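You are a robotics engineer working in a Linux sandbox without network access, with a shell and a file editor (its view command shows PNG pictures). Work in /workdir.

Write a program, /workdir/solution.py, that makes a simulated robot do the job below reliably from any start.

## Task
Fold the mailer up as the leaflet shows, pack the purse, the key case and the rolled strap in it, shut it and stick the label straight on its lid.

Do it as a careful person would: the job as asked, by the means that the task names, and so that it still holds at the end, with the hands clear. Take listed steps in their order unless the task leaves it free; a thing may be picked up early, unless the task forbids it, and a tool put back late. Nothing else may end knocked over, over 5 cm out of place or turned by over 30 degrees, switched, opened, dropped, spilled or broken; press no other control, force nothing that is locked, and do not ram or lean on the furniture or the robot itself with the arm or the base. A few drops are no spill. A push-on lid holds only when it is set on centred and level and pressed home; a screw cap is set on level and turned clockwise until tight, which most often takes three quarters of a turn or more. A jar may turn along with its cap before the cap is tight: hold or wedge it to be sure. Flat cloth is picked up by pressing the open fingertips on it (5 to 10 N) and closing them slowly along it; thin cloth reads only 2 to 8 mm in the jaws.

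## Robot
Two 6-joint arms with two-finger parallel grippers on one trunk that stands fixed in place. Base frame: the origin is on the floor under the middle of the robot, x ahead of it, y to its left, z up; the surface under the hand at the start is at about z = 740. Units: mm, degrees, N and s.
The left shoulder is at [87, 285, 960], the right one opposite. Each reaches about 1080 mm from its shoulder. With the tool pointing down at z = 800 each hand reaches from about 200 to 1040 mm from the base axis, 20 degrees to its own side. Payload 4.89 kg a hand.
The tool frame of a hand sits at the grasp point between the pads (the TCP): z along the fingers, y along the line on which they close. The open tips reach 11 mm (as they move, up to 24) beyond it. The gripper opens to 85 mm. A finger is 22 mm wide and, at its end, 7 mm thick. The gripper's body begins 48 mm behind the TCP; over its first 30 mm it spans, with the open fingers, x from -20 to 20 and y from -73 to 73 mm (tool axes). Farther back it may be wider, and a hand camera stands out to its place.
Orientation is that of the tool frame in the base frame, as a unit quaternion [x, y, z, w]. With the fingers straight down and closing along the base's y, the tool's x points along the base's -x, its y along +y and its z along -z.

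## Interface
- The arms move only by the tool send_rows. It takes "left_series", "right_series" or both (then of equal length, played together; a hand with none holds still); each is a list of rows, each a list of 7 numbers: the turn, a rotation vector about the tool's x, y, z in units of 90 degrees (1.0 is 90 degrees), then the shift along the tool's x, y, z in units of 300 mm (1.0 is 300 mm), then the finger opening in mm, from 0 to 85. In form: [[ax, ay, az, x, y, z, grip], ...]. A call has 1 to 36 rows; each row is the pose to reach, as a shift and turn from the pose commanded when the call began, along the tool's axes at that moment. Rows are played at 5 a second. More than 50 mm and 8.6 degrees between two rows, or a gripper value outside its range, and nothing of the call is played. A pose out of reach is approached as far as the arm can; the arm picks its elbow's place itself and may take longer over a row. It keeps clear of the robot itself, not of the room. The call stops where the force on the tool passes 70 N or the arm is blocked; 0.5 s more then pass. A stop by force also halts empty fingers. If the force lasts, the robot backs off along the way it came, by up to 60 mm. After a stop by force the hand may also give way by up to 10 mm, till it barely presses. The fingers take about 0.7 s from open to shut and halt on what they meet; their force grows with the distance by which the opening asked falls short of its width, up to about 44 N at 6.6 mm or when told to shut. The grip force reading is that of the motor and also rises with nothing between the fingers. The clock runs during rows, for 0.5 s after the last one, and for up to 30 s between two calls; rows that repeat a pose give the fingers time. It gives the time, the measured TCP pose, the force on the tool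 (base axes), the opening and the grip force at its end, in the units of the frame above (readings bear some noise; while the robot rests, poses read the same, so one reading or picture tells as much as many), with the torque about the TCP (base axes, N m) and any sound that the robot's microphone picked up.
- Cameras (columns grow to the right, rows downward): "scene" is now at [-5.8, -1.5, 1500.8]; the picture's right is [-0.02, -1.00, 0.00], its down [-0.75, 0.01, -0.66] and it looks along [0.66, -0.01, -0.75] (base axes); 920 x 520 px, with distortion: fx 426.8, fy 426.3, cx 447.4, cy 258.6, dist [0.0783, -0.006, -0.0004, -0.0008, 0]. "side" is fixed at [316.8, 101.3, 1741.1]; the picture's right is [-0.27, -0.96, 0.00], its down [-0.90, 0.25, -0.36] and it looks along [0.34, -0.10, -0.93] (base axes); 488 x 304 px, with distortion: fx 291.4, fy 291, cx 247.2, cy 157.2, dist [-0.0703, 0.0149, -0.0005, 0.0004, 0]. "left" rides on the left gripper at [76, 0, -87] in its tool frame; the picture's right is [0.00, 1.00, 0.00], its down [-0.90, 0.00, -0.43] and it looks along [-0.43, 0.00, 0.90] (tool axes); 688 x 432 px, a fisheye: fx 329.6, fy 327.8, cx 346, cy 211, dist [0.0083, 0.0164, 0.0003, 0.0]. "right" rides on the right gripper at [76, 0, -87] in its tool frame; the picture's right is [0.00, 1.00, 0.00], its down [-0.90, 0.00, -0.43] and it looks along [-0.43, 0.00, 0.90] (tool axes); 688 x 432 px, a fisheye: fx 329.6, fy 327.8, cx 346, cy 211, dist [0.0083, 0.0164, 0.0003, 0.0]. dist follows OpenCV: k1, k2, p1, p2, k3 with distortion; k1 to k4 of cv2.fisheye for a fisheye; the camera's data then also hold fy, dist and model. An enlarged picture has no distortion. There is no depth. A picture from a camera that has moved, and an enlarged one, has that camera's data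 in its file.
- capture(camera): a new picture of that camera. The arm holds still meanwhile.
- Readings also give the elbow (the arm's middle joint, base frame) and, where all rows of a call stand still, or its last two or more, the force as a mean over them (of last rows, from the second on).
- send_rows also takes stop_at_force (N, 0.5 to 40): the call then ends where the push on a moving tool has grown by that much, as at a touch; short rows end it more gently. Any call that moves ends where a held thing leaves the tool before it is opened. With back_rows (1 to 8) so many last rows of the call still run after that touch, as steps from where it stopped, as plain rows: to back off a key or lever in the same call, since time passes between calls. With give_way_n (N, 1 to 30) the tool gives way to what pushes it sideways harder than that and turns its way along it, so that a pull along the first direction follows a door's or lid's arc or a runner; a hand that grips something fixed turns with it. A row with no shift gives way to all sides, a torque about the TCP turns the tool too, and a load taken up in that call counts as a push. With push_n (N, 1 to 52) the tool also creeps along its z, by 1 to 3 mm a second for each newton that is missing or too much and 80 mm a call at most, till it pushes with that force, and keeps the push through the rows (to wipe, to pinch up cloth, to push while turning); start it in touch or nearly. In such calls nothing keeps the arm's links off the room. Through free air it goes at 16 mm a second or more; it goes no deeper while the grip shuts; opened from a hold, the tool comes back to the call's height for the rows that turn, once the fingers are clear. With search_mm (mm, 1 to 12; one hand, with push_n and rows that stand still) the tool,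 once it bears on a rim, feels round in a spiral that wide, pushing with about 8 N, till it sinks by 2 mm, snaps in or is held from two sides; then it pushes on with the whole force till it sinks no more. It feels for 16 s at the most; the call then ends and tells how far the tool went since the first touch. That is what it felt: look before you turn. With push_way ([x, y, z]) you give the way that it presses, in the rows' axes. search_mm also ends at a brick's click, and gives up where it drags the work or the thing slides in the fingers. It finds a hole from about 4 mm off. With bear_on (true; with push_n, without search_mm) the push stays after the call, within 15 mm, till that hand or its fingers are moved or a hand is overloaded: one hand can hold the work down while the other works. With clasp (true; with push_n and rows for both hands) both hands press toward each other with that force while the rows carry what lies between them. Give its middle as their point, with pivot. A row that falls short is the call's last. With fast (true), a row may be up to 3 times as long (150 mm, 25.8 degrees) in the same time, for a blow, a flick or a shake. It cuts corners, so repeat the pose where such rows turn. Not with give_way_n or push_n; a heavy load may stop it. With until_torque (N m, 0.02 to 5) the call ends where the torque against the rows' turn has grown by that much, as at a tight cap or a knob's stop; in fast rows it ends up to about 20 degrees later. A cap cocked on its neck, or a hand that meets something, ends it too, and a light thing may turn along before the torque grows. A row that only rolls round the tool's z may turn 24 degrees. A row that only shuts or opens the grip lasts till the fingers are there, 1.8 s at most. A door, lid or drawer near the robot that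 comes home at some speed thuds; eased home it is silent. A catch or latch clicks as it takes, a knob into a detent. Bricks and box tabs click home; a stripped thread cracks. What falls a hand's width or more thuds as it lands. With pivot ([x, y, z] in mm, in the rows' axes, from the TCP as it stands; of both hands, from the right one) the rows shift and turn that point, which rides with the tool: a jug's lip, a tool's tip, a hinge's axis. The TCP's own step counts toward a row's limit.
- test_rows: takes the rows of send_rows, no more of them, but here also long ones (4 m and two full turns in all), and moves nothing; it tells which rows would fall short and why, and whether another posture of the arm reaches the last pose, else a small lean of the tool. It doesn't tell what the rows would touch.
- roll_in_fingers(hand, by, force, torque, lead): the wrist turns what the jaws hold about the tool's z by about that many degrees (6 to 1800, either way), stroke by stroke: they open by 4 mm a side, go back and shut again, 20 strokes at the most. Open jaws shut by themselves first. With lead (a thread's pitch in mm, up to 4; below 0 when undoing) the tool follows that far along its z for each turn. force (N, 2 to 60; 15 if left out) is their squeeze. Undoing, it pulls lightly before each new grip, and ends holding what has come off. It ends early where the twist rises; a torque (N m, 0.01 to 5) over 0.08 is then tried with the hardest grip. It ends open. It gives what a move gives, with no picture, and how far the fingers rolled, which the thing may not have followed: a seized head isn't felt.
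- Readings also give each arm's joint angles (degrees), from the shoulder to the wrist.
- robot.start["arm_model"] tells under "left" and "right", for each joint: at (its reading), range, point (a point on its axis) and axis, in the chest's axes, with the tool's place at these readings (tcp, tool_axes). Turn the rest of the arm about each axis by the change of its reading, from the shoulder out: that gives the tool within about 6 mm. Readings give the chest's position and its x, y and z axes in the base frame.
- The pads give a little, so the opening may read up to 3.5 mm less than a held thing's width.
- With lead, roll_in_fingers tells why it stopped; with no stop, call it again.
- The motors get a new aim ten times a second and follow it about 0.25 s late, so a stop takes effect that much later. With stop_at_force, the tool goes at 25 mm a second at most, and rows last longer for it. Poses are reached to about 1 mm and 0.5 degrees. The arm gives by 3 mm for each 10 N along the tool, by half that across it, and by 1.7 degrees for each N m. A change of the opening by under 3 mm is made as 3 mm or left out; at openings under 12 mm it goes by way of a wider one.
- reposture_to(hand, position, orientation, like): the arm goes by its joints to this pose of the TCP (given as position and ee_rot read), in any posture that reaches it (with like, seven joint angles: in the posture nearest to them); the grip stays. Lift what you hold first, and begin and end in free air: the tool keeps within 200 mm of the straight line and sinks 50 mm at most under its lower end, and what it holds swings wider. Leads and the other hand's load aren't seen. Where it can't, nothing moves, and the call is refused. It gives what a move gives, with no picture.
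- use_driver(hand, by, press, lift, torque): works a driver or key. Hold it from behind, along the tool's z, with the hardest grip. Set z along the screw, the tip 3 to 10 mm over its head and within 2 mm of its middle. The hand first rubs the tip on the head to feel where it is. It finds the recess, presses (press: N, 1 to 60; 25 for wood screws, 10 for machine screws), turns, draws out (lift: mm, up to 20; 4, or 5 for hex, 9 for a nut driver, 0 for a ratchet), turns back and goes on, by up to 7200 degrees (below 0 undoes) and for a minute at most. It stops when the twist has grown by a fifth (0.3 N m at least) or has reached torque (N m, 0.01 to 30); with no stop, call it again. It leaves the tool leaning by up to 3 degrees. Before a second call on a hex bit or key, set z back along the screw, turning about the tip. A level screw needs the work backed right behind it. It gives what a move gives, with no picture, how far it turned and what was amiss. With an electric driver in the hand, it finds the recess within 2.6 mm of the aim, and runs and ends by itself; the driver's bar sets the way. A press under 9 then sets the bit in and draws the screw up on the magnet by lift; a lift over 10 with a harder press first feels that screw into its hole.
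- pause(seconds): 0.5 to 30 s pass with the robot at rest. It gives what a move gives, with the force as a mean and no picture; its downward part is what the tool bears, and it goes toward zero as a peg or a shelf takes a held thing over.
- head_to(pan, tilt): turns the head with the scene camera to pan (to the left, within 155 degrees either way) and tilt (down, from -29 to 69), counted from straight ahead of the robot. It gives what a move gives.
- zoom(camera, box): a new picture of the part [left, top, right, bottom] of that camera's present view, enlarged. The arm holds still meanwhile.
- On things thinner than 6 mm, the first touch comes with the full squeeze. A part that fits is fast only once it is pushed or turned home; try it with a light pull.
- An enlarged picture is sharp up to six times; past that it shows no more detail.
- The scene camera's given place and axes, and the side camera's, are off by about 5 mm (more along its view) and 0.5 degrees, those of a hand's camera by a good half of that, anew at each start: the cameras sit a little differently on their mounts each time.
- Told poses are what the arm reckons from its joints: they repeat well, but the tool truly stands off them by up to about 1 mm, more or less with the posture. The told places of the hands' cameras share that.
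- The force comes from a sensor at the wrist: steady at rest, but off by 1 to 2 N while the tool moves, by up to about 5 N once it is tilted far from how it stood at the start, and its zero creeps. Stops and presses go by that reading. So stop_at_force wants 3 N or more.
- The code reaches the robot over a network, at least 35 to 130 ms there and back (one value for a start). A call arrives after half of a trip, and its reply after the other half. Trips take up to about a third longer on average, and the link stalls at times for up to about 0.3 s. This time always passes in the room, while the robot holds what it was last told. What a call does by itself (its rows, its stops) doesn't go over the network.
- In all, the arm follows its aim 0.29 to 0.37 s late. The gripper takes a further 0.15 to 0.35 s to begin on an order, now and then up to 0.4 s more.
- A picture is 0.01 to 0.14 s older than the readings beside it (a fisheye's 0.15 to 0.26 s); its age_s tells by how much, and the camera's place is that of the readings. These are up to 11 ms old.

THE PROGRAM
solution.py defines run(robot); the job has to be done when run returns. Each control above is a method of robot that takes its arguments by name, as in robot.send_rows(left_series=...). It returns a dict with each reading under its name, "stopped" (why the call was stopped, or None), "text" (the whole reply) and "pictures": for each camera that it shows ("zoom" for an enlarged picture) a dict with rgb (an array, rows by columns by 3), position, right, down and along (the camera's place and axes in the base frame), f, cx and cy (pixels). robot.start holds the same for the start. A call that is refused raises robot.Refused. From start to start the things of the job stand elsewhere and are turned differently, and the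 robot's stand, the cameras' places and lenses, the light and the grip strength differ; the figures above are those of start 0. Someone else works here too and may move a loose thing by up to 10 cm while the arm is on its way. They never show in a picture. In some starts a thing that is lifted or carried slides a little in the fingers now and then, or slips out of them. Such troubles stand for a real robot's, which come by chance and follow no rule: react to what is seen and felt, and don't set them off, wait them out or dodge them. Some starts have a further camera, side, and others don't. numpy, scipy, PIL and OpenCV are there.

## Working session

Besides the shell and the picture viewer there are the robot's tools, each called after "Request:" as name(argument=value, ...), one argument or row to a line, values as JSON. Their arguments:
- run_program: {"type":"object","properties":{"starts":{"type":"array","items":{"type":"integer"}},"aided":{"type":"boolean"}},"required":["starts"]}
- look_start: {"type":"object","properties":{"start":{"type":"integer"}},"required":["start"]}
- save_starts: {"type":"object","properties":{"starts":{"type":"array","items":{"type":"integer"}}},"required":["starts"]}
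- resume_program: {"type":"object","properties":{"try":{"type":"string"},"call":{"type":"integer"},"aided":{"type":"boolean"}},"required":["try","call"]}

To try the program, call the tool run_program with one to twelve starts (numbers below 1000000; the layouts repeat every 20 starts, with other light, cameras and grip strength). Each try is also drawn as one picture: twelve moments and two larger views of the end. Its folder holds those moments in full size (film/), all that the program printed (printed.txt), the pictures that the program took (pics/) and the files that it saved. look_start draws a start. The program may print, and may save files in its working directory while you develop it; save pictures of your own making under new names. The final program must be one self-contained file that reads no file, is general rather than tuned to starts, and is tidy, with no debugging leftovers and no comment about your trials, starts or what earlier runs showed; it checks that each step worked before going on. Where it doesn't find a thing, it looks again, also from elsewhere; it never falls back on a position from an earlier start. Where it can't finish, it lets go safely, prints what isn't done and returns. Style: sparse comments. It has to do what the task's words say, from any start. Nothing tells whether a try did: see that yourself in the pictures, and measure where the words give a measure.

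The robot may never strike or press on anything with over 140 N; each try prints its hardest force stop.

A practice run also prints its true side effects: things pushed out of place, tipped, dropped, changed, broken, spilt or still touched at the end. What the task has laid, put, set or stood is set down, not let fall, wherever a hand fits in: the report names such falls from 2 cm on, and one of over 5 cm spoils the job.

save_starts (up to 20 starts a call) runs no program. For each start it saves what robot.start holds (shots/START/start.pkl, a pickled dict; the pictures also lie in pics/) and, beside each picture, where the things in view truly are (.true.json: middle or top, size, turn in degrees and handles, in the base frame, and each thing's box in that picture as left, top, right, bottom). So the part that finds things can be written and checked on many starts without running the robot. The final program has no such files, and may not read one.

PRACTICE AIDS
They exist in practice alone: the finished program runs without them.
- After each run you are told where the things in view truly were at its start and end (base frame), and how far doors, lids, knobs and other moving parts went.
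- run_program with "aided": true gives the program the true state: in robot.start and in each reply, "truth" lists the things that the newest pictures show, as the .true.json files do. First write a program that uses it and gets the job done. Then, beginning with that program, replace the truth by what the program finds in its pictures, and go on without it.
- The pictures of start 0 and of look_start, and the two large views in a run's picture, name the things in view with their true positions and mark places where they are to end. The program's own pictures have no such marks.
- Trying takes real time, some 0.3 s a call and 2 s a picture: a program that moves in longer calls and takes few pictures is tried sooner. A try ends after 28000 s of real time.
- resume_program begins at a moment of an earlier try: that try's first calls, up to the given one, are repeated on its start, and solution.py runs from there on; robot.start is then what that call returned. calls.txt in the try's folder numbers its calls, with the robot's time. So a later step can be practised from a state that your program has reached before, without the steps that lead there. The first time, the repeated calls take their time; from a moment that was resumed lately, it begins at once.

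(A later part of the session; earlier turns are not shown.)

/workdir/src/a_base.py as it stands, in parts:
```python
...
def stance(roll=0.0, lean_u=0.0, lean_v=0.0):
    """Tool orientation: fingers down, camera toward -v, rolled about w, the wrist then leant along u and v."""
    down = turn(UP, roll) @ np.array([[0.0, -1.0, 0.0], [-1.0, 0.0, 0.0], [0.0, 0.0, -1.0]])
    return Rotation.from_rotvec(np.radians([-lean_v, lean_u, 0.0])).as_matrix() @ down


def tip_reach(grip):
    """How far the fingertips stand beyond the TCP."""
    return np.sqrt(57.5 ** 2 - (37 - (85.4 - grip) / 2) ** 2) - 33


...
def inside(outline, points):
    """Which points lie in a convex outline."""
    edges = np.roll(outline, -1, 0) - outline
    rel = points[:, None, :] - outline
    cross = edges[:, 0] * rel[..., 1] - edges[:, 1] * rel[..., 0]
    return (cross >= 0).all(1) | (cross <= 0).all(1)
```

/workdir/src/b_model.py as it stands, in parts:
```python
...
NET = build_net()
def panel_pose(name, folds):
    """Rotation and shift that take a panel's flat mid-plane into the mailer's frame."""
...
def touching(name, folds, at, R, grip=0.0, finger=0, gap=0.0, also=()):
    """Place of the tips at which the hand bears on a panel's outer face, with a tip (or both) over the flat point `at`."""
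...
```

View /workdir/pics/m.png

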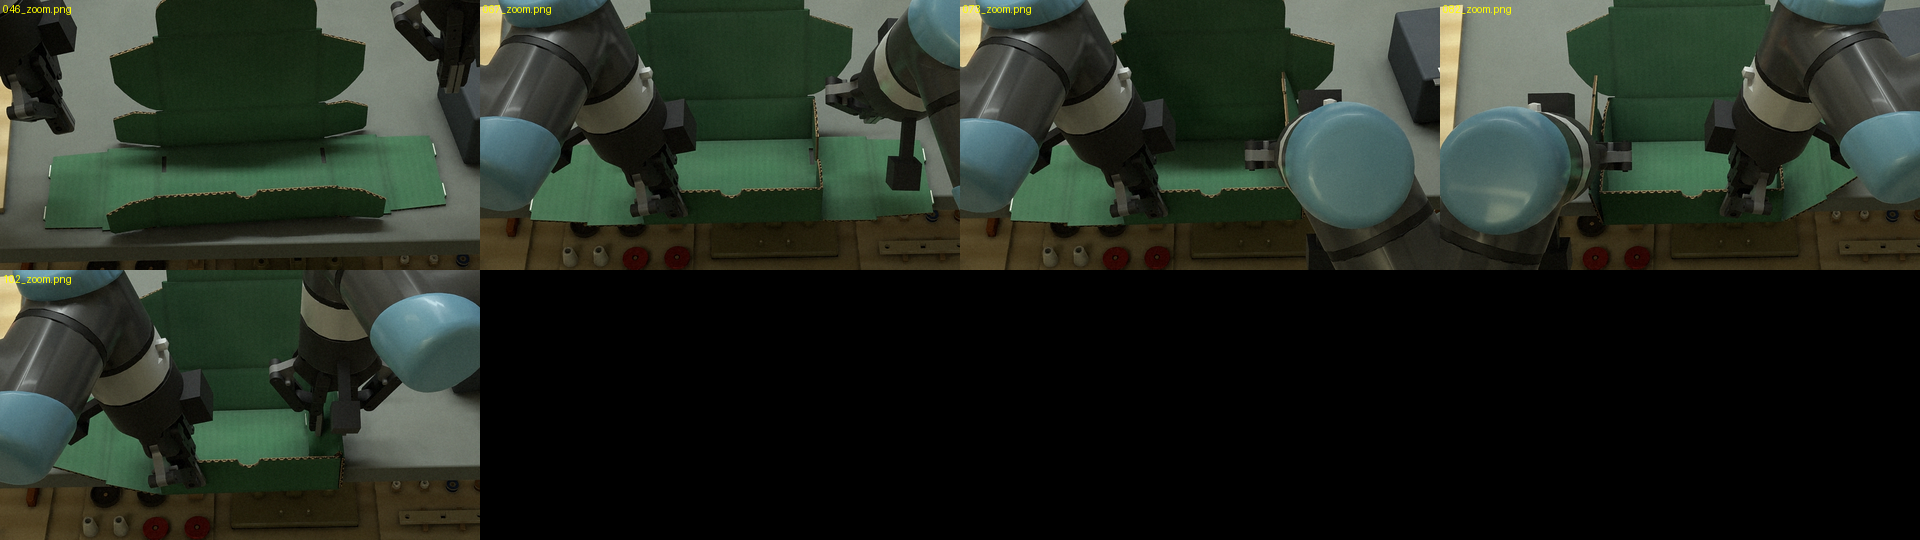

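```bash
cd /workdir && python3 - <<'EOF'
from PIL import Image
a=Image.open('runs/025_start0/pics/047_zoom.png').crop((330,0,620,340)).resize((870,1020),Image.LANCZOS)
b=Image.open('runs/028_start0/pics/070_zoom.png').crop((0,0,330,400)).resize((842,1020),Image.LANCZOS)
m=Image.new('RGB',(1712,1020)); m.paste(a,(0,0)); m.paste(b,(870,0))
m=m.point(lambda v:int(255*(v/255)**0.6)); m.resize((1284,765)).save('pics/m.png')
EOF
```

```text
(no output)
```

View /workdir/pics/m.png

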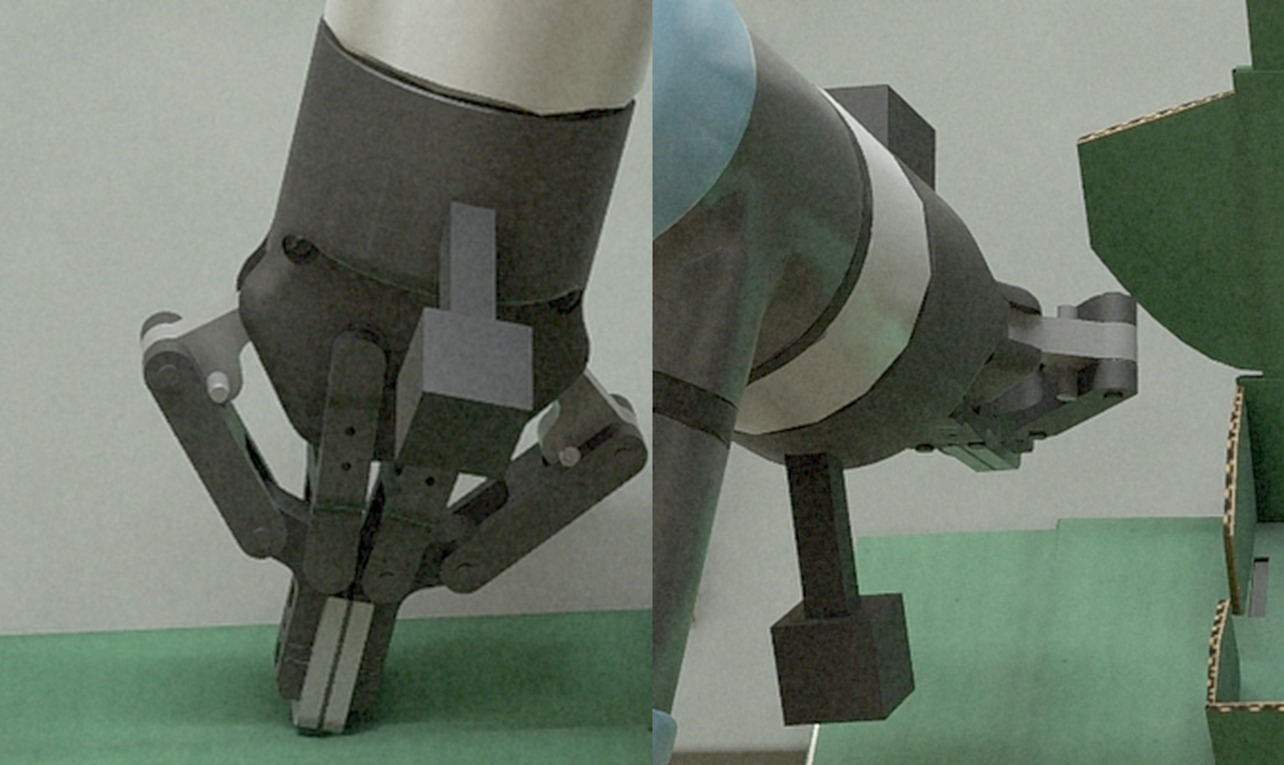

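```bash
cd /workdir && cat > dev/clear.py <<'EOF'
"""Offline clearance checks: hand cloud against the mailer's panels and boxes."""
import numpy as np, functools
exec(open('/workdir/src/a_base.py').read()); exec(open('/workdir/src/b_model.py').read())
np.set_printoptions(precision=1, suppress=True, linewidth=200)
@functools.lru_cache(None)
def cloud(g):
    P=[]; sh=24-tip_reach(g)
    for d in np.r_[0,1.5,3,5,6,7:113:2]:
        o=np.interp(d+sh*(d>49),[0,6,7,39,49,92,102,112],[g/2+6.5,g/2+6.5,g/2+13,g/2+13,30+.42*g,62+.13*g,62+.13*g,37])
        i=g/2 if d<42 else max(0,np.interp(d,[42,72-sh],[g/2,0 if g<30 else 15])) if d<72-sh else 0
        w=np.interp(d,[0,1.5,3,5,39,44],[6,9.6,10.6,11,11,13.5])
        for s in(-1,1):
            for y in np.linspace(i,o,max(2,int((o-i)/3))):
                ww=19.5 if d>42 and y<20+g/2*np.interp(d,[42,95],[1,0]) else w
                if d>80 and y<30: ww=max(ww,np.interp(d,[90,112],[19.5,32]))
                for x in((-ww,0,ww) if y not in(i,o) else np.linspace(-ww,ww,7)): P.append([x,s*y,-d])
    for d in np.r_[112:320:4]-sh:
        r=np.interp(d+sh,[112,160,200,215],[37.5,38,42,58])
        P+=[[r*np.cos(a),r*np.sin(a),-d] for a in np.arange(0,6.28,.1)]
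    for x in np.r_[62:101:4]:
        for y in(-13,0,13): P+=[[x,y,-d+sh] for d in np.r_[104:145:4]]
    for x in(-57,-47): P+=[[x,y,-d+sh] for y in np.r_[-20:21:5] for d in np.r_[104:151:4]]
    return np.array(P)
def poly_dist(outline,q):
    e=np.roll(outline,-1,0)-outline; rel=q[:,None]-outline
    t=np.clip((rel*e).sum(2)/(e*e).sum(1),0,1)
    return np.where(inside(outline,q),0,np.linalg.norm(rel-t[...,None]*e,axis=2).min(1))
def gaps(tip,R,g,folds,mind=0):
    C=cloud(round(g)); C=C[-C[:,2]>=mind]; W=C@R.T+tip; out={}
    for n in NET:
        P,t=panel_pose(n,folds); L=(W-t)@P
        k=np.abs(L[:,2])<40
        if not k.any(): continue
        d=np.hypot(poly_dist(NET[n][3],L[k,:2]),np.maximum(np.abs(L[k,2])-1.5,0)); i=d.argmin()
        out[n]=(d[i],C[k][i])
    out['table']=(W[:,2].min(),C[W[:,2].argmin()])
    return out
def report(rows,limit=7,skip=('table',),mind=0):
    """rows: (label,tip,R,grip,folds)"""
    for lab,tip,R,g,f in rows:
        G=gaps(np.array(tip,float),R,g,f,mind)
        print(f'{lab!s:>6} {np.round(tip)}',*[f"| {n} {d:.1f} d{-c[2]:.0f}" for n,(d,c) in G.items() if d<limit and n not in skip])
def depth_behind(tip,R,g,folds,name):
    """how far the hand reaches behind (outer side) / in front of a panel's mid plane, within its outline"""
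    W=cloud(round(g))@R.T+tip; P,t=panel_pose(name,folds); L=(W-t)@P; k=inside(NET[name][3],L[:,:2])
    return (L[k,2].min(),L[k,2].max()) if k.any() else (np.nan,np.nan)
def extent(rows):
    W=np.vstack([cloud(round(g))@R.T+np.array(tip) for _,tip,R,g,_ in rows]); return W
EOF
cat > dev/t1.py <<'EOF'
exec(open('/workdir/dev/clear.py').read())
def low(name, folds, angle, s, R, z, at=125):
    v = np.sign(NET[name][3][0, 1]); h = z
    for _ in range(3):
        p = touching(name, {**folds, name: angle}, (s * at, v * (54 + h)), R)
        h += z - p[2]
    return p, R
name='right back ear'
for bw in (87,77):
  for lu,lv,z,at in ((6,-28,22,125),(10,-38,12,132),(18,-35,12,132),(20,-42,12,132),(25,-30,12,132)):
    print('bw',bw,lu,lv,z,at,end=': ')
    for a in (-35,-25,-12,0,15):
        R=stance(0,lu,lv); p,_=low(name,{'back':bw},a,1,R,z,at)
        f={'back':bw,'front':90,name:a,'right front ear':90}
        G=gaps(p,R,0,f,42)
        print(f"[{a}: wing {min(depth_behind(p,R,0,f,'right wing')[0],99):.0f} g{G.get('right wing',(99,))[0]:.0f} ear {G[name][0]:.0f}]",end=' ')
    print()
EOF
python3 dev/t1.py
```

```text
bw 87 6 -28 22 125: [-35: wing -42 g0 ear 0] [-25: wing -37 g0 ear 0] [-12: wing -29 g0 ear 3] [0: wing -18 g0 ear 5] [15: wing -6 g0 ear 8] 
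bw 87 10 -38 12 132: [-35: wing -40 g0 ear 0] [-25: wing -32 g0 ear 0] [-12: wing -18 g0 ear 0] [0: wing -5 g0 ear 0] [15: wing 11 g7 ear 1] 
bw 87 18 -35 12 132: [-35: wing -42 g0 ear 0] [-25: wing -29 g0 ear 0] [-12: wing -15 g0 ear 0] [0: wing -3 g0 ear 1] [15: wing 14 g10 ear 5] 
bw 87 20 -42 12 132: [-35: wing -33 g0 ear 0] [-25: wing -22 g0 ear 0] [-12: wing -8 g0 ear 0] [0: wing 5 g2 ear 0] [15: wing 26 g18 ear 3] 
bw 87 25 -30 12 132: [-35: wing -40 g0 ear 0] [-25: wing -31 g0 ear 0] [-12: wing -15 g0 ear 1] [0: wing -0 g0 ear 5] [15: wing 20 g13 ear 10] 
bw 77 6 -28 22 125: [-35: wing -35 g0 ear 0] [-25: wing -29 g0 ear 1] [-12: wing -24 g0 ear 5] [0: wing -19 g0 ear 5] [15: wing 0 g0 ear 8] 
bw 77 10 -38 12 132: [-35: wing -37 g0 ear 0] [-25: wing -33 g0 ear 0] [-12: wing -14 g0 ear 0] [0: wing 1 g0 ear 0] [15: wing 20 g13 ear 0] 
bw 77 18 -35 12 132: [-35: wing -39 g0 ear 0] [-25: wing -27 g0 ear 0] [-12: wing -12 g0 ear 0] [0: wing 4 g1 ear 3] [15: wing 26 g17 ear 5] 
bw 77 20 -42 12 132: [-35: wing -34 g0 ear 0] [-25: wing -20 g0 ear 0] [-12: wing -2 g0 ear 0] [0: wing 14 g7 ear 0] [15: wing 40 g24 ear 4] 
bw 77 25 -30 12 132: [-35: wing -42 g0 ear 0] [-25: wing -25 g0 ear 0] [-12: wing -8 g0 ear 3] [0: wing 9 g5 ear 7] [15: wing 35 g21 ear 10] 
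```

```bash
cd /workdir && cat > dev/t1.py <<'EOF'
exec(open('/workdir/dev/clear.py').read())
import itertools
def low(name, folds, angle, s, R, z, at=125):
    v = np.sign(NET[name][3][0, 1]); h = z
    for _ in range(3):
        p = touching(name, {**folds, name: angle}, (s * at, v * (54 + h)), R)
        h += z - p[2]
    return p, R
name='right back ear'
def pgap(W,n,f):
    P,t=panel_pose(n,f); L=(W-t)@P; k=np.abs(L[:,2])<30
    return np.hypot(poly_dist(NET[n][3],L[k,:2]),np.maximum(np.abs(L[k,2])-1.5,0)).min() if k.any() else 30
C=cloud(0); C=C[C[:,2]>-200]
for a in (-30,0,25):
    res=[]
    for roll,lu,lv,z in itertools.product((0,30,60,90,-30,-60),(15,25,32,40),(-25,-10,0,12,25),(15,26)):
        R=stance(roll,lu,lv); p,_=low(name,{'back':85},a,1,R,z,131)
        W=C@R.T+p
        g=min(pgap(W,'right wing',{'back':b}) for b in (78,84,90))
        k=(W[:,2]<82)&(W[:,1]>50)
        res.append((g,W[k,0].max() if k.any() else 0,roll,lu,lv,z))
    print(a); res=[r for r in res if r[0]>5]
    for r in sorted(res,key=lambda r:r[1]-2*min(r[0],12))[:14]: print('   ',np.round(r))
EOF
time python3 dev/t1.py
```

```text
-30
    [  7. 164. -60.  15.  25.  26.]
    [  9. 181. -30.  15.  25.  26.]
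    [  8. 180. -60.  25.  12.  26.]
    [ 15. 196.   0.  15.  25.  26.]
    [ 15. 206. -30.  25.  25.  26.]
    [  9. 203.   0.  15.  25.  15.]
    [  5. 197.  30.  15.  25.  26.]
    [ 17. 211. -60.  25.  25.  26.]
    [  7. 203. -30.  25.  12.  26.]
    [  7. 202.  30.  15.  25.  15.]
    [ 19. 216.   0.  25.  25.  26.]
    [ 22. 217.   0.  25.  25.  15.]
    [ 12. 221. -30.  32.  12.  26.]
    [  8. 213.   0.  25.  12.  26.]
0
    [  8. 186. -60.  25. -10.  26.]
    [ 10. 194. -60.  25.  12.  26.]
    [ 14. 202. -60.  32. -10.  26.]
    [ 11. 200. -60.  25. -10.  15.]
    [  6. 190. -60.  25.   0.  26.]
    [  8. 195. -30.  15.  25.  26.]
    [ 12. 203. -60.  32.   0.  26.]
    [  6. 195.  60.  25. -10.  26.]
    [ 14. 208.  60.  32. -25.  26.]
    [ 13. 210.  60.  32. -10.  26.]
    [  6. 199.  60.  25.   0.  26.]
    [ 14. 220. -30.  25.  25.  26.]
    [ 12. 223.  60.  32. -25.  15.]
    [ 13. 224. -60.  25.  25.  26.]
25
    [ 16. 169. -30.  32. -25.  26.]
    [ 17. 170. -30.  32. -25.  15.]
    [ 25. 172. -30.  40. -25.  26.]
    [ 11. 172.  90.  15. -25.  26.]
    [  6. 165. -30.  25. -25.  26.]
    [ 14. 176.  90.  15. -25.  15.]
    [ 16. 179. -60.  32. -25.  26.]
    [  7. 169. -30.  25. -25.  15.]
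    [  9. 173. -60.  25. -25.  15.]
    [ 19. 180. -60.  32. -25.  15.]
    [  7. 172. -60.  25. -25.  26.]
    [ 21. 183.  90.  25. -25.  26.]
    [ 24. 184.  90.  25. -25.  15.]
    [ 14. 185. -60.  32. -10.  26.]
real	0m22.200s
user	0m20.200s
sys	0m2.021s
```

```bash
cd /workdir; ls; ls dev src; cat src/a_base.py src/b_model.py src/c_rig.py
```

```text
__pycache__
dev
pics
runs
shots
solution.py
src
start0
truthsum.py
dev:
cam.py
clear.py
devkit.py
e1.py
e2.py
e3.py
lib0.py
lib1.py
m.py
m_fold.py
mk.sh
mont.py
s1.py
s2.py
show.sh
t1.py

src:
a_base.py
b_model.py
c_rig.py
"""Fold a roll-end mailer, pack it, shut it and label it with two arms.

Work is planned in the mailer's frame: u to the right, v toward the lid, w up from the table.
"""
import re

import cv2
import numpy as np
from scipy.optimize import least_squares
from scipy.spatial.transform import Rotation

HANDS = ("left", "right")
HAND = {-1: "left", 1: "right"}
SIDE = {-1: "left", 1: "right"}
UP = np.array([0.0, 0.0, 1.0])


class Trouble(Exception):
    pass


def unit(v):
    v = np.asarray(v, float)
    return v / np.linalg.norm(v)


def turn(axis, degrees):
    return Rotation.from_rotvec(unit(axis) * np.radians(degrees)).as_matrix()


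def wrap(degrees, period=360.0):
    return (degrees + period / 2) % period - period / 2


def stance(roll=0.0, lean_u=0.0, lean_v=0.0):
    """Tool orientation: fingers down, camera toward -v, rolled about w, the wrist then leant along u and v."""
    down = turn(UP, roll) @ np.array([[0.0, -1.0, 0.0], [-1.0, 0.0, 0.0], [0.0, 0.0, -1.0]])
    return Rotation.from_rotvec(np.radians([-lean_v, lean_u, 0.0])).as_matrix() @ down


def tip_reach(grip):
    """How far the fingertips stand beyond the TCP."""
    return np.sqrt(57.5 ** 2 - (37 - (85.4 - grip) / 2) ** 2) - 33


def finger_points(grip, side):
    """Points on one finger and its links, in tool axes from the middle between the tips."""
    depths = np.r_[0, 0.7, 1.5, 3, 5, 6, 7:95:1.5]
    outer = np.interp(depths, [0, 6, 7, 39, 49, 94], [grip / 2 + 6.5, grip / 2 + 6.5, grip / 2 + 13, grip / 2 + 13,
                                                      30 + 0.42 * grip, 62 + 0.13 * grip])
    wide = np.interp(depths, [0, 0.7, 1.5, 3, 5, 39, 44, 69, 94], [6, 8.5, 9.6, 10.6, 11, 11, 13, 19, 28])
    return np.array([[x * w, side * (grip / 2 + y * (o - grip / 2)), -d]
                     for d, o, w in zip(depths, outer, wide) for x in (-1, 0, 1) for y in (0, 0.5, 1)])


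def inside(outline, points):
    """Which points lie in a convex outline."""
    edges = np.roll(outline, -1, 0) - outline
    rel = points[:, None, :] - outline
    cross = edges[:, 0] * rel[..., 1] - edges[:, 1] * rel[..., 0]
    return (cross >= 0).all(1) | (cross <= 0).all(1)


# ---------------------------------------------------------------- the mailer

CARD = 3.0


def mirrored(half):
    return half + [(-u, v) for u, v in half[::-1]]


def build_net():
    """name: (parent, a point of the crease, direction away from the crease, outline), all as the blank lies flat."""
    net = {
        "floor": (None, (0, 0), (0, 1), mirrored([(93, -54), (93, 54)])),
        "front": ("floor", (0, -54), (0, -1), mirrored([(89.3, -108), (89.3, -54)])),
        "back": ("floor", (0, 54), (0, 1), mirrored([(89.3, 54), (89.3, 108.5)])),
        "lid": ("back", (0, 108.5), (0, 1), mirrored([(81.7, 108.5), (81.7, 212)])),
        "tuck": ("lid", (0, 212), (0, 1), mirrored([(76.5, 212), (76.5, 240), (74, 250), (66.5, 257.5), (56.5, 260)])),
    }
    ear = [(89.3, 57), (138.7, 57), (138.7, 90), (114, 104), (89.3, 106)]
    parts = {
        "front ear": ("front", 89.3, [(u, -v) for u, v in ear]),
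        "back ear": ("back", 89.3, ear),
        "outer": ("floor", 93, [(93, -54.7), (147.5, -54.7), (147.5, 54.7), (93, 54.7)]),
        "top": ("{} outer", 147.5, [(147.5, -52), (154.5, -52), (154.5, 52), (147.5, 52)]),
        "inner": ("{} top", 154.5, [(154.5, -51), (206.5, -48), (206.5, 48), (154.5, 51)]),
        "wing": ("lid", 81.7, [(81.7, 111), (104, 122), (119, 138), (127.2, 155), (127.2, 190), (81.7, 205)]),
    }
    for s, side in SIDE.items():
        for name, (parent, crease, outline) in parts.items():
            net[f"{side} {name}"] = (parent.format(side), (s * crease, 0), (s, 0), [(s * u, v) for u, v in outline])
    return {k: (p, np.array([*o, 0.0]), np.array([*d, 0.0]), np.array(e, float)) for k, (p, o, d, e) in net.items()}


NET = build_net()


def panel_pose(name, folds):
    """Rotation and shift that take a panel's flat mid-plane into the mailer's frame."""
    parent, origin, away, _ = NET[name]
    if parent is None:
        return np.eye(3), UP * CARD / 2
    R, t = panel_pose(parent, folds)
    fold = turn(np.cross(away, UP), folds.get(name, 0.0))
    return R @ fold, t + R @ (origin - fold @ origin)


def on_panel(name, folds, u, v, off=0.0):
    R, t = panel_pose(name, folds)
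    return R @ [u, v, off] + t


def touching(name, folds, at, R, grip=0.0, finger=0, gap=0.0, also=()):
    """Place of the tips at which the hand bears on a panel's outer face, with a tip (or both) over the flat point `at`."""
    cloud = np.vstack([finger_points(grip, s) for s in ((finger,) if finger else (-1, 1))])
    cloud = cloud[cloud[:, 2] > -40]
    tip = np.array([0, finger * (grip / 2 + 3.2), 0])
    P, t = panel_pose(name, folds)
    local = (cloud - tip) @ R.T @ P
    over = np.any([inside(NET[n][3], local[:, :2] + at) for n in (name, *also)], axis=0)
    return P @ [*at, -CARD / 2 - gap - local[over, 2].max()] + t - R @ tip


# ---------------------------------------------------------------- moving the hands

class Rig:
    """Moves the fingertips along waypoints (place, orientation, opening) given in a frame on the table."""

    def __init__(self, robot):
        self.robot = robot
        self.reply = robot.start
        self.origin, self.axes = np.array([0.0, 0.0, 740.0]), np.eye(3)
        self.aim = {h: self.measured(h) for h in HANDS}
        self.grip = {h: float(np.clip(robot.start[h + "_grip_width"], 0, 85)) for h in HANDS}

    def set_frame(self, x, y, yaw):
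        self.origin[:2] = x, y
        self.axes = turn(UP, yaw)

    def measured(self, hand):
        return (np.array(self.reply[hand + "_position"], float),
                Rotation.from_quat(self.reply[hand + "_ee_rot"]).as_matrix())

    def tip(self, hand, measured=False):
        p, R = self.measured(hand) if measured else self.aim[hand]
        return self.axes.T @ (p + R[:, 2] * tip_reach(self.grip[hand]) - self.origin)

    def attitude(self, hand):
        return self.axes.T @ self.aim[hand][1]

    def force(self, hand):
        return self.axes.T @ np.array(self.reply[hand + "_force"])

    def width(self, hand):
        return self.reply[hand + "_grip_width"]

    def resync(self, hand, loaded=False):
        p, R = self.measured(hand)
        load = R.T @ np.array(self.reply[hand + "_force"])
        self.aim[hand] = (p - R @ (load * [0.15, 0.15, 0.3]) * loaded, R)

    def rows(self, hand, waypoints, step, swing):
        tip, R, grip = self.tip(hand), self.attitude(hand), self.grip[hand]
        out = []
        for point in waypoints:
            to, R1, grip1 = (*point, None, None)[:3]
            to = tip if to is None else np.asarray(to, float)
            R1 = R if R1 is None else R1
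            grip1 = grip if grip1 is None else float(grip1)
            spin = Rotation.from_matrix(R.T @ R1).as_rotvec()
            span = np.linalg.norm(to - tip) + abs(tip_reach(grip1) - tip_reach(grip))
            n = max(1, int(np.ceil(max(span / step, np.degrees(np.linalg.norm(spin)) / swing) - 1e-6)))
            for f in np.arange(1, n + 1) / n:
                Ri = self.axes @ R @ Rotation.from_rotvec(spin * f).as_matrix()
                g = grip + (grip1 - grip) * f
                out.append((self.origin + self.axes @ (tip + (to - tip) * f) - Ri[:, 2] * tip_reach(g), Ri, g))
            tip, R, grip = to, R1, grip1
        return out

    def series(self, hand, rows):
        p0, R0 = self.aim[hand]
        return [[*(Rotation.from_matrix(R0.T @ R).as_rotvec() / (np.pi / 2)).tolist(),
                 *(R0.T @ (p - p0) / 300).tolist(), float(g)] for p, R, g in rows]

    def move(self, paths, step=44.0, swing=8.3, carrying=False, **options):
        """paths: hand -> waypoints, played together. Returns why the move stopped early, if it did."""
        plans = {h: self.rows(h, w, step, swing) for h, w in paths.items()}
        count = max(map(len, plans.values()))
        for rows in plans.values():
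            rows += [rows[-1]] * (count - len(rows))
        if "push_way" in options:
            options["push_way"] = (self.attitude(next(iter(plans))).T @ unit(options["push_way"])).tolist()
        done = 0
        while done < count:
            chunk = {h: rows[done:done + 36] for h, rows in plans.items()}
            self.reply = self.robot.send_rows(**{h + "_series": self.series(h, r) for h, r in chunk.items()}, **options)
            stopped, short = self.reply["stopped"], "out of reach" in self.reply["text"]
            for h, rows in chunk.items():
                self.aim[h], self.grip[h] = rows[-1][:2], rows[-1][2]
                if stopped or short or "push_n" in options:
                    self.resync(h, loaded="push_n" in options)
            self.noted()
            if stopped and "held thing" in stopped and not carrying:
                # Fingertips that only bear on the card count as holding it: go on from where the hands are.
                row = int(re.search(r"row (\d+)", stopped).group(1))
                gaps = [max(np.linalg.norm(rows[i][0] - self.aim[h][0]) for h, rows in chunk.items())
                        for i in range(row)]
                done += max(1, row - 1 - int(np.argmin(gaps[::-1])))
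            elif short or (stopped and "passed its limit" in stopped) or (stopped and "block" in stopped):
                raise Trouble(stopped or "a pose was out of reach")
            elif stopped:
                return stopped
            else:
                done += 36
        return None

    def noted(self):
        pass

    def go(self, hand, *waypoints, **options):
        return self.move({hand: waypoints}, **options)

    def shift(self, hand, by, **options):
        return self.go(hand, (self.tip(hand) + by,), **options)

    def bear(self, hand, newtons, rows=6):
        self.go(hand, *[(None,)] * rows, push_n=newtons, push_way=-UP, bear_on=True)
```

```bash
cd /workdir; cat dev/devkit.py dev/s1.py dev/s2.py dev/m.py
```

```text
np.set_printoptions(precision=1, suppress=True, linewidth=200)
LOG=open('log.txt','w')
def log(*a): print(*a,file=LOG,flush=True)
NCALL=[0]
def _noted(s):
    NCALL[0]+=1
    for l in s.reply['text'].split('\n'):
        if not l.startswith(('left_','right_','chest','head','clock','left joints','right joints','stops so far')): log('   >',l[:200])
Rig.noted=_noted
def truth(r): return {t['name']:t for t in r.reply.get('truth',[])}
def truebox(r):
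    t=truth(r)['mailer']; r.set_frame(t['centre'][0],t['centre'][1],t['yaw'])
def state(r,tag='',hands=HANDS,mark=''):
    T=truth(r); m=T.get('mailer')
    ab=lambda n:''.join(w[0] for w in n.split()[1:]) if n!='mailer lid' else 'lid'
    f=lambda v:'['+' '.join(f'{x:.0f}' for x in v)+']'
    g=lambda v:'['+' '.join(f'{x:.1f}' for x in v)+']'
    log(f"{tag:8s} t{r.reply['clock']:.0f}",*[f"{h[0].upper()}{f(r.tip(h,True))}F{g(r.force(h))}w{r.width(h):.0f}" for h in hands],
        f"box({' '.join(f'{x:.0f}' for x in r.axes.T@(np.array(m['centre'])-r.origin))} y{m['yaw']:.0f} t{m['tilt']})" if m else '', ' '.join(f"{ab(n)}={t['now']:.{1 if 'inner' in n or 'top' in n else 0}f}" for n,t in sorted(T.items()) if 'now' in t and abs(t['now'])>1.6)+mark)
SCENE=[None]
def snap(r,half=230,c=(0,20,50),tag=None):
    if SCENE[0] is None: SCENE[0]=r.robot.start.get('pictures',{}).get('scene') or r.robot.capture(camera='scene')['pictures']['scene']
    k=SCENE[0]; d=r.origin+r.axes@np.array(c)-k['position']; z=d@k['along']
    x=k['cx']+k['f']*(d@k['right'])/z; y=k['cy']+k['f']*(d@k['down'])/z; q=half*k['f']/z
    r.reply={**r.reply,**r.robot.zoom(camera='scene',box=[int(x-q),int(y-q*.62),int(x+q),int(y+q*.62)])}
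    state(r,tag or '',mark='*')

def run(robot):
    r = Rig(robot)
    if 'mailer' not in truth(r): r.reply = {**r.reply, **robot.capture(camera='scene')}
    truebox(r); state(r, 'start')
    try: main(r)
    except Trouble as e:
        log('TROUBLE', e); snap(r, tag='trouble')

def peek(r, cam, at, half=40):
    k = r.robot.capture(camera=cam)['pictures'][cam]
    d = r.origin + r.axes @ np.array(at, float) - k['position']
    x, y, z = d @ k['right'], d @ k['down'], d @ k['along']
    if cam in HANDS:
        rr = np.hypot(x, y); th = np.arctan2(rr, z); x, y = x / rr * th, y / rr * th
    else: x, y = x / z, y / z
    x, y, q = k['cx'] + k['f'] * x, k['cy'] + k['f'] * y, half * k['f'] / np.linalg.norm(d)
    H, W = k['rgb'].shape[:2]
    try: r.reply = {**r.reply, **r.robot.zoom(camera=cam, box=[int(max(0, x - q)), int(max(0, y - q)), int(min(W, x + q)), int(min(H, y + q))])}
    except Exception as e: log(e)
    state(r, 'peek')

FLAT = {}
def grab(r, hand, u, v, R, grip, newtons, over=70):
    if over: r.go(hand, ([u, v, over], R, grip), ([u, v, 20],), ([u, v, 6],), (None,))
    r.bear(hand, newtons)

def let_go(r, hand, height=70):
    r.resync(hand)
    t = r.tip(hand)
    r.go(hand, (t + UP * 15,), ([t[0], t[1], height],), (None,), (None,))
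    r.resync(hand)

def drag(r, hands, x, y, yaw):
    to = r.axes.T @ (np.array([x, y, r.origin[2]]) - r.origin)
    spin = Rotation.from_matrix(r.axes.T @ turn(UP, yaw)).as_rotvec()
    n = int(max(2, (np.linalg.norm(to) + 130 * abs(spin[2])) / 14)) + 1
    steps = [(to * f, Rotation.from_rotvec(spin * f).as_matrix()) for f in np.r_[1:n + 1, n] / n]
    r.move({h: [(t + Q @ r.tip(h), Q @ r.attitude(h)) for t, Q in steps] for h in hands}, push_n=10)
    r.set_frame(x, y, yaw)

def sweep(name, hinge, angles, at, R, folds=FLAT, **kw):
    get = lambda f, a: f(a) if callable(f) else f
    return [(touching(name, {**folds, hinge: a}, get(at, a), get(R, a), **kw), get(R, a)) for a in angles]

def square(r, xe, y):
    r.move({HAND[s]: [([s * 125, 0, 70], stance(), 0)] for s in SIDE})
    r.move({HAND[s]: [([s * 125, 0, 20],), ([s * 125, 0, 6],), (None,)] for s in SIDE})
    r.move({h: [(None,)] * 5 for h in HANDS}, push_n=10); state(r, 'hold')
    drag(r, HANDS, xe + 86, y, -90); state(r, 'drag')
    r.move({h: [(r.tip(h) + UP * 10,), (r.tip(h) + UP * 70,)] for h in HANDS}); state(r, 'up')

def about_back(th, p):
    c = np.array([0, 54, 1.5]); return c + turn([-1, 0, 0], th) @ (p - c)

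def tilt_floor(r):
    def at(th):
        Rr = stance(0, 5, -40 + th * 0.25)
        return about_back(th, touching('front', FLAT, (55, -97), turn([1, 0, 0], th) @ Rr)), Rr
    p0, R0 = at(0)
    RL = stance(-90, -10, 16)
    r.move({'left': [([-20, 88, 70], RL, 0)], 'right': [(p0 + [0, -45, 90], R0, 0), (p0 + [0, -35, -5],)]})
    grab(r, 'left', -20, 88, RL, 0, 25); state(r, 'hold')
    r.go('right', (p0 + [0, 0, -5],), *[at(a) for a in np.r_[0:86:5, 88]]); state(r, 'b0')
    r.go('right', *[at(a) for a in np.arange(80, 29, -10)], (at(30)[0] + [0, -60, 0],)); state(r, 'off')
    let_go(r, 'left', 110)
    R = stance()
    r.go('left', ([-55, 35, 110], R, 50), *[(about_back(a, np.array([-55, 26, 3.])) + UP * (3 + 7 * np.sin(np.radians(a))),) for a in np.arange(56, -1, -7)], (None,))
    r.bear('left', 25); snap(r, tag='rocked')

def wait(r, seconds):
    r.reply = {**r.reply, **r.robot.pause(seconds=seconds)}

def front_wall(r):
    R = stance(0, 8, -40)
    Rf = lambda a: stance(0, 8, np.interp(a, [110, 160], [-40, -25]))
    way = sweep('front', 'front', np.r_[0:146:8, 151], (50, -97), Rf)
    p0 = way[0][0]
    r.go('right', (p0 + [0, -45, 60], R, 0), (p0 + [0, -35, -5],), (p0 + [0, 0, -5],), *way); state(r, 'fw')
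    wait(r, 10); state(r, 'held')
    r.go('right', *way[-2:7:-2], (way[7][0] + [0, -30, 30],)); state(r, 'off')

def back_wall(r):
    let_go(r, 'left', 90)
    R = stance(0, 40, 0)
    way = sweep('tuck', 'back', np.r_[28:131:6], lambda a: (np.interp(a, [40, 90], [64, 50]), 232), R, also=('lid', 'right wing'))
    R2 = stance(0, 15, 22)
    down = [(touching('back', {'back': 128}, (np.interp(f, [0, 1], [50, 0]), np.interp(f, [0, 1], [232, 98])), Q, also=('lid', 'tuck', 'right wing')), Q)
            for f in np.linspace(0, 1, 9)[1:] for Q in [stance(0, 40 - 25 * f, 22 * f)]]
    last = sweep('back', 'back', np.r_[134:155:5], (0, 98), R2)
    p0 = way[0][0]
    r.move({'left': [([-175, 0, 70], stance(-90, -12), 0)], 'right': [([130, -100, 130], stance(0, 20, -20)), ([170, 100, 170], R), (p0 + [70, 0, 50],)]})
    grab(r, 'left', -175, 0, stance(-90, -12), 0, 35); state(r, 'hold')
    r.go('right', (p0 + [35, 0, 0],), *way, *down, *last); state(r, 'bw')
    wait(r, 12); state(r, 'held')
    r.go('right', last[1], *down[::-1], *way[-3:5:-2]); r.shift('right', [90, 0, 20]); state(r, 'off')

def raise_outer(r, s):
    side = SIDE[s]
    R = lambda a: stance(0, 0, -40)
    way = sweep(side + ' inner', side + ' outer', np.r_[0:91:7.5, 94], lambda a: (s * 188, np.interp(a, [0, 60], [-35, -39])), R)
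    p0 = way[0][0]
    r.go(HAND[s], (p0 + [0, -45, 80], R(0), 0), (p0 + [0, -35, -5],), (p0 + [0, 0, -5],), *way); snap(r, tag='outer')
    r.go(HAND[s], *way[-3:4:-2], (way[4][0] + [s * 20, -60, 20],)); state(r, 'off')

def chain(s, outer, over):
    top = min(90, over * 0.55); side = SIDE[s]
    return {side + ' outer': outer, side + ' top': top, side + ' inner': over - top}

def pinch_front(r, s, u=45):
    hand, R = HAND[s], stance(90 * s, 15 * s)
    at = np.array([s * u, -54, 22.])
    r.go(hand, (at + [0, -5, 70], R, 44), (at + [0, -4, 0],), (at, None, 10), (at, None, 0), (None,), (None,), (None,))
    state(r, 'pinch')

def unpinch(r, s):
    hand = HAND[s]
    t = r.tip(hand)
    r.go(hand, (t, None, 10), (t + [0, -3, 0], None, 40), (None,), (None,), (t + [0, -5, 75],))

def carry(r, hand, x, y, yaw):
    to = r.axes.T @ (np.array([x, y, r.origin[2]]) - r.origin)
    Q = r.axes.T @ turn(UP, yaw)
    r.go(hand, (to + Q @ r.tip(hand), Q @ r.attitude(hand)), step=20, swing=4, carrying=True)
    r.set_frame(x, y, yaw)

def low(name, folds, angle, s, R, z):
    v = np.sign(NET[name][3][0, 1]); h = z
    for _ in range(3):
        p = touching(name, {**folds, name: angle}, (s * 125, v * (54 + h)), R)
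        h += z - p[2]
    return p, R

def front_ear(r, s):
    name, R = SIDE[s] + ' front ear', stance(0, 6 * s, 0)
    way = [low(name, {'front': 90}, a, s, R, 14) for a in np.r_[-32:171:12.5, 175]]
    p0 = way[0][0]
    r.go(HAND[s], (p0 + [s * 50, -10, 80], R, 0), (p0 + [s * 20, -10, 0],), *way); state(r, 'fe')
    r.go(HAND[s], *way[-3:7:-2], (way[8][0] + [s * 10, 0, 65],)); state(r, 'off')

def back_ear(r, s, bw):
    name = SIDE[s] + ' back ear'
    R = lambda a: stance(0, 6 * s, np.interp(a, [60, 140], [-28, -10]))
    way = [low(name, {'back': bw}, a, s, R(a), np.interp(a, [60, 140], [22, 7.5])) for a in np.r_[-32:171:12.5, 178]]
    p0 = way[0][0]
    r.go(HAND[s], ([s * 165, 20, 70], R(0)), (p0 + [s * 45, 0, 0],), *way); state(r, 'be')
    r.go(HAND[s], *way[-3:6:-2], (way[7][0] + [s * 20, -20, 60],)); state(r, 'off')

def stand_back(r, s, bw):
    R = stance(0, 25 * s, 0)
    way = sweep(SIDE[s] + ' wing', 'back', np.r_[bw - 15:88:6, 88], (s * 114, 180), R)
    p0 = way[0][0]
    r.go(HAND[s], ([s * 175, 20, 125], R), (p0 + [s * 55, 0, 10],), *way); state(r, 'stand')
    r.go(HAND[s], *way[-3::-2], (p0 + [s * 55, 0, 10],)); state(r, 'off')

def roll_in(r, s):
    side, hand, R = SIDE[s], HAND[s], stance()
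    def at(outer, over, grip):
        a = np.radians(outer)
        spot = (s * (206.5 - 13 * np.sin(a) + 10 * np.cos(a)), np.interp(outer, [60, 90], [-10, -5]))
        return touching(side + ' inner', chain(s, outer, over), spot, R, grip, finger=s), R, grip
    jaws = lambda inner, outer, z: ([s * (inner + outer) / 2, -3, z], R, outer - inner)
    way = [at(a, 0, np.interp(a, [40, 80], [15, 55])) for a in np.r_[30:91:10]] + [at(90, a, 55) for a in np.r_[10:101:10]]
    p0 = way[0][0]
    r.go(hand, (p0 + [s * 5, -60, 10], R, 15), (p0 + [s * 5, 0, 0],), *way); state(r, 'over')
    r.go(hand, jaws(52, 97, 45), jaws(55, 95, 39), jaws(61, 95, 34), jaws(72, 95, 32), jaws(81, 95, 32), (None,), step=4); state(r, 'in')
    r.go(hand, jaws(86, 93, 32), (None,), (None,)); state(r, 'pinch')
    r.go(hand, jaws(86, 93, 3), step=3); state(r, 'stroke')
    r.go(hand, jaws(86, 93, 10), jaws(77, 101, 10), (None,), jaws(77, 101, 80)); state(r, 'off')

def swap(r, s):
    r.go(HAND[s], ([s * 170, -70, 115],))
    unpinch(r, -s); r.go(HAND[-s], ([-s * 170, -80, 115], stance(), 0)); state(r, 'free')
    pinch_front(r, s)

def main(r):
    let_go(r, 'left', 110); r.go('right', ([190, -40, 170], stance())); truebox(r); snap(r, tag='walls')
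    pinch_front(r, 1)
    carry(r, 'right', 528 + 32, 25, -90); state(r, 'B')
    front_ear(r, -1); back_ear(r, -1, 86)
    swap(r, -1)
    front_ear(r, 1); back_ear(r, 1, 80); snap(r, tag='ears')
    stand_back(r, 1, 72)
    r.go('right', ([180, -90, 120],))
    raise_outer(r, 1)
    swap(r, 1)
    raise_outer(r, -1)
    roll_in(r, -1)
    swap(r, -1)
    r.go('right', ([200, -90, 90],))
    roll_in(r, 1)
    r.go('right', ([200, -40, 150],)); snap(r, tag='done')
    carry(r, 'left', 528 + 85, 25, -90); snap(r, tag='C')
    unpinch(r, -1); r.go('left', ([-200, -60, 150],)); snap(r, tag='free')
    for n in ('purse', 'key case', 'rolled strap', 'mailer inside'): log(truth(r).get(n))
```

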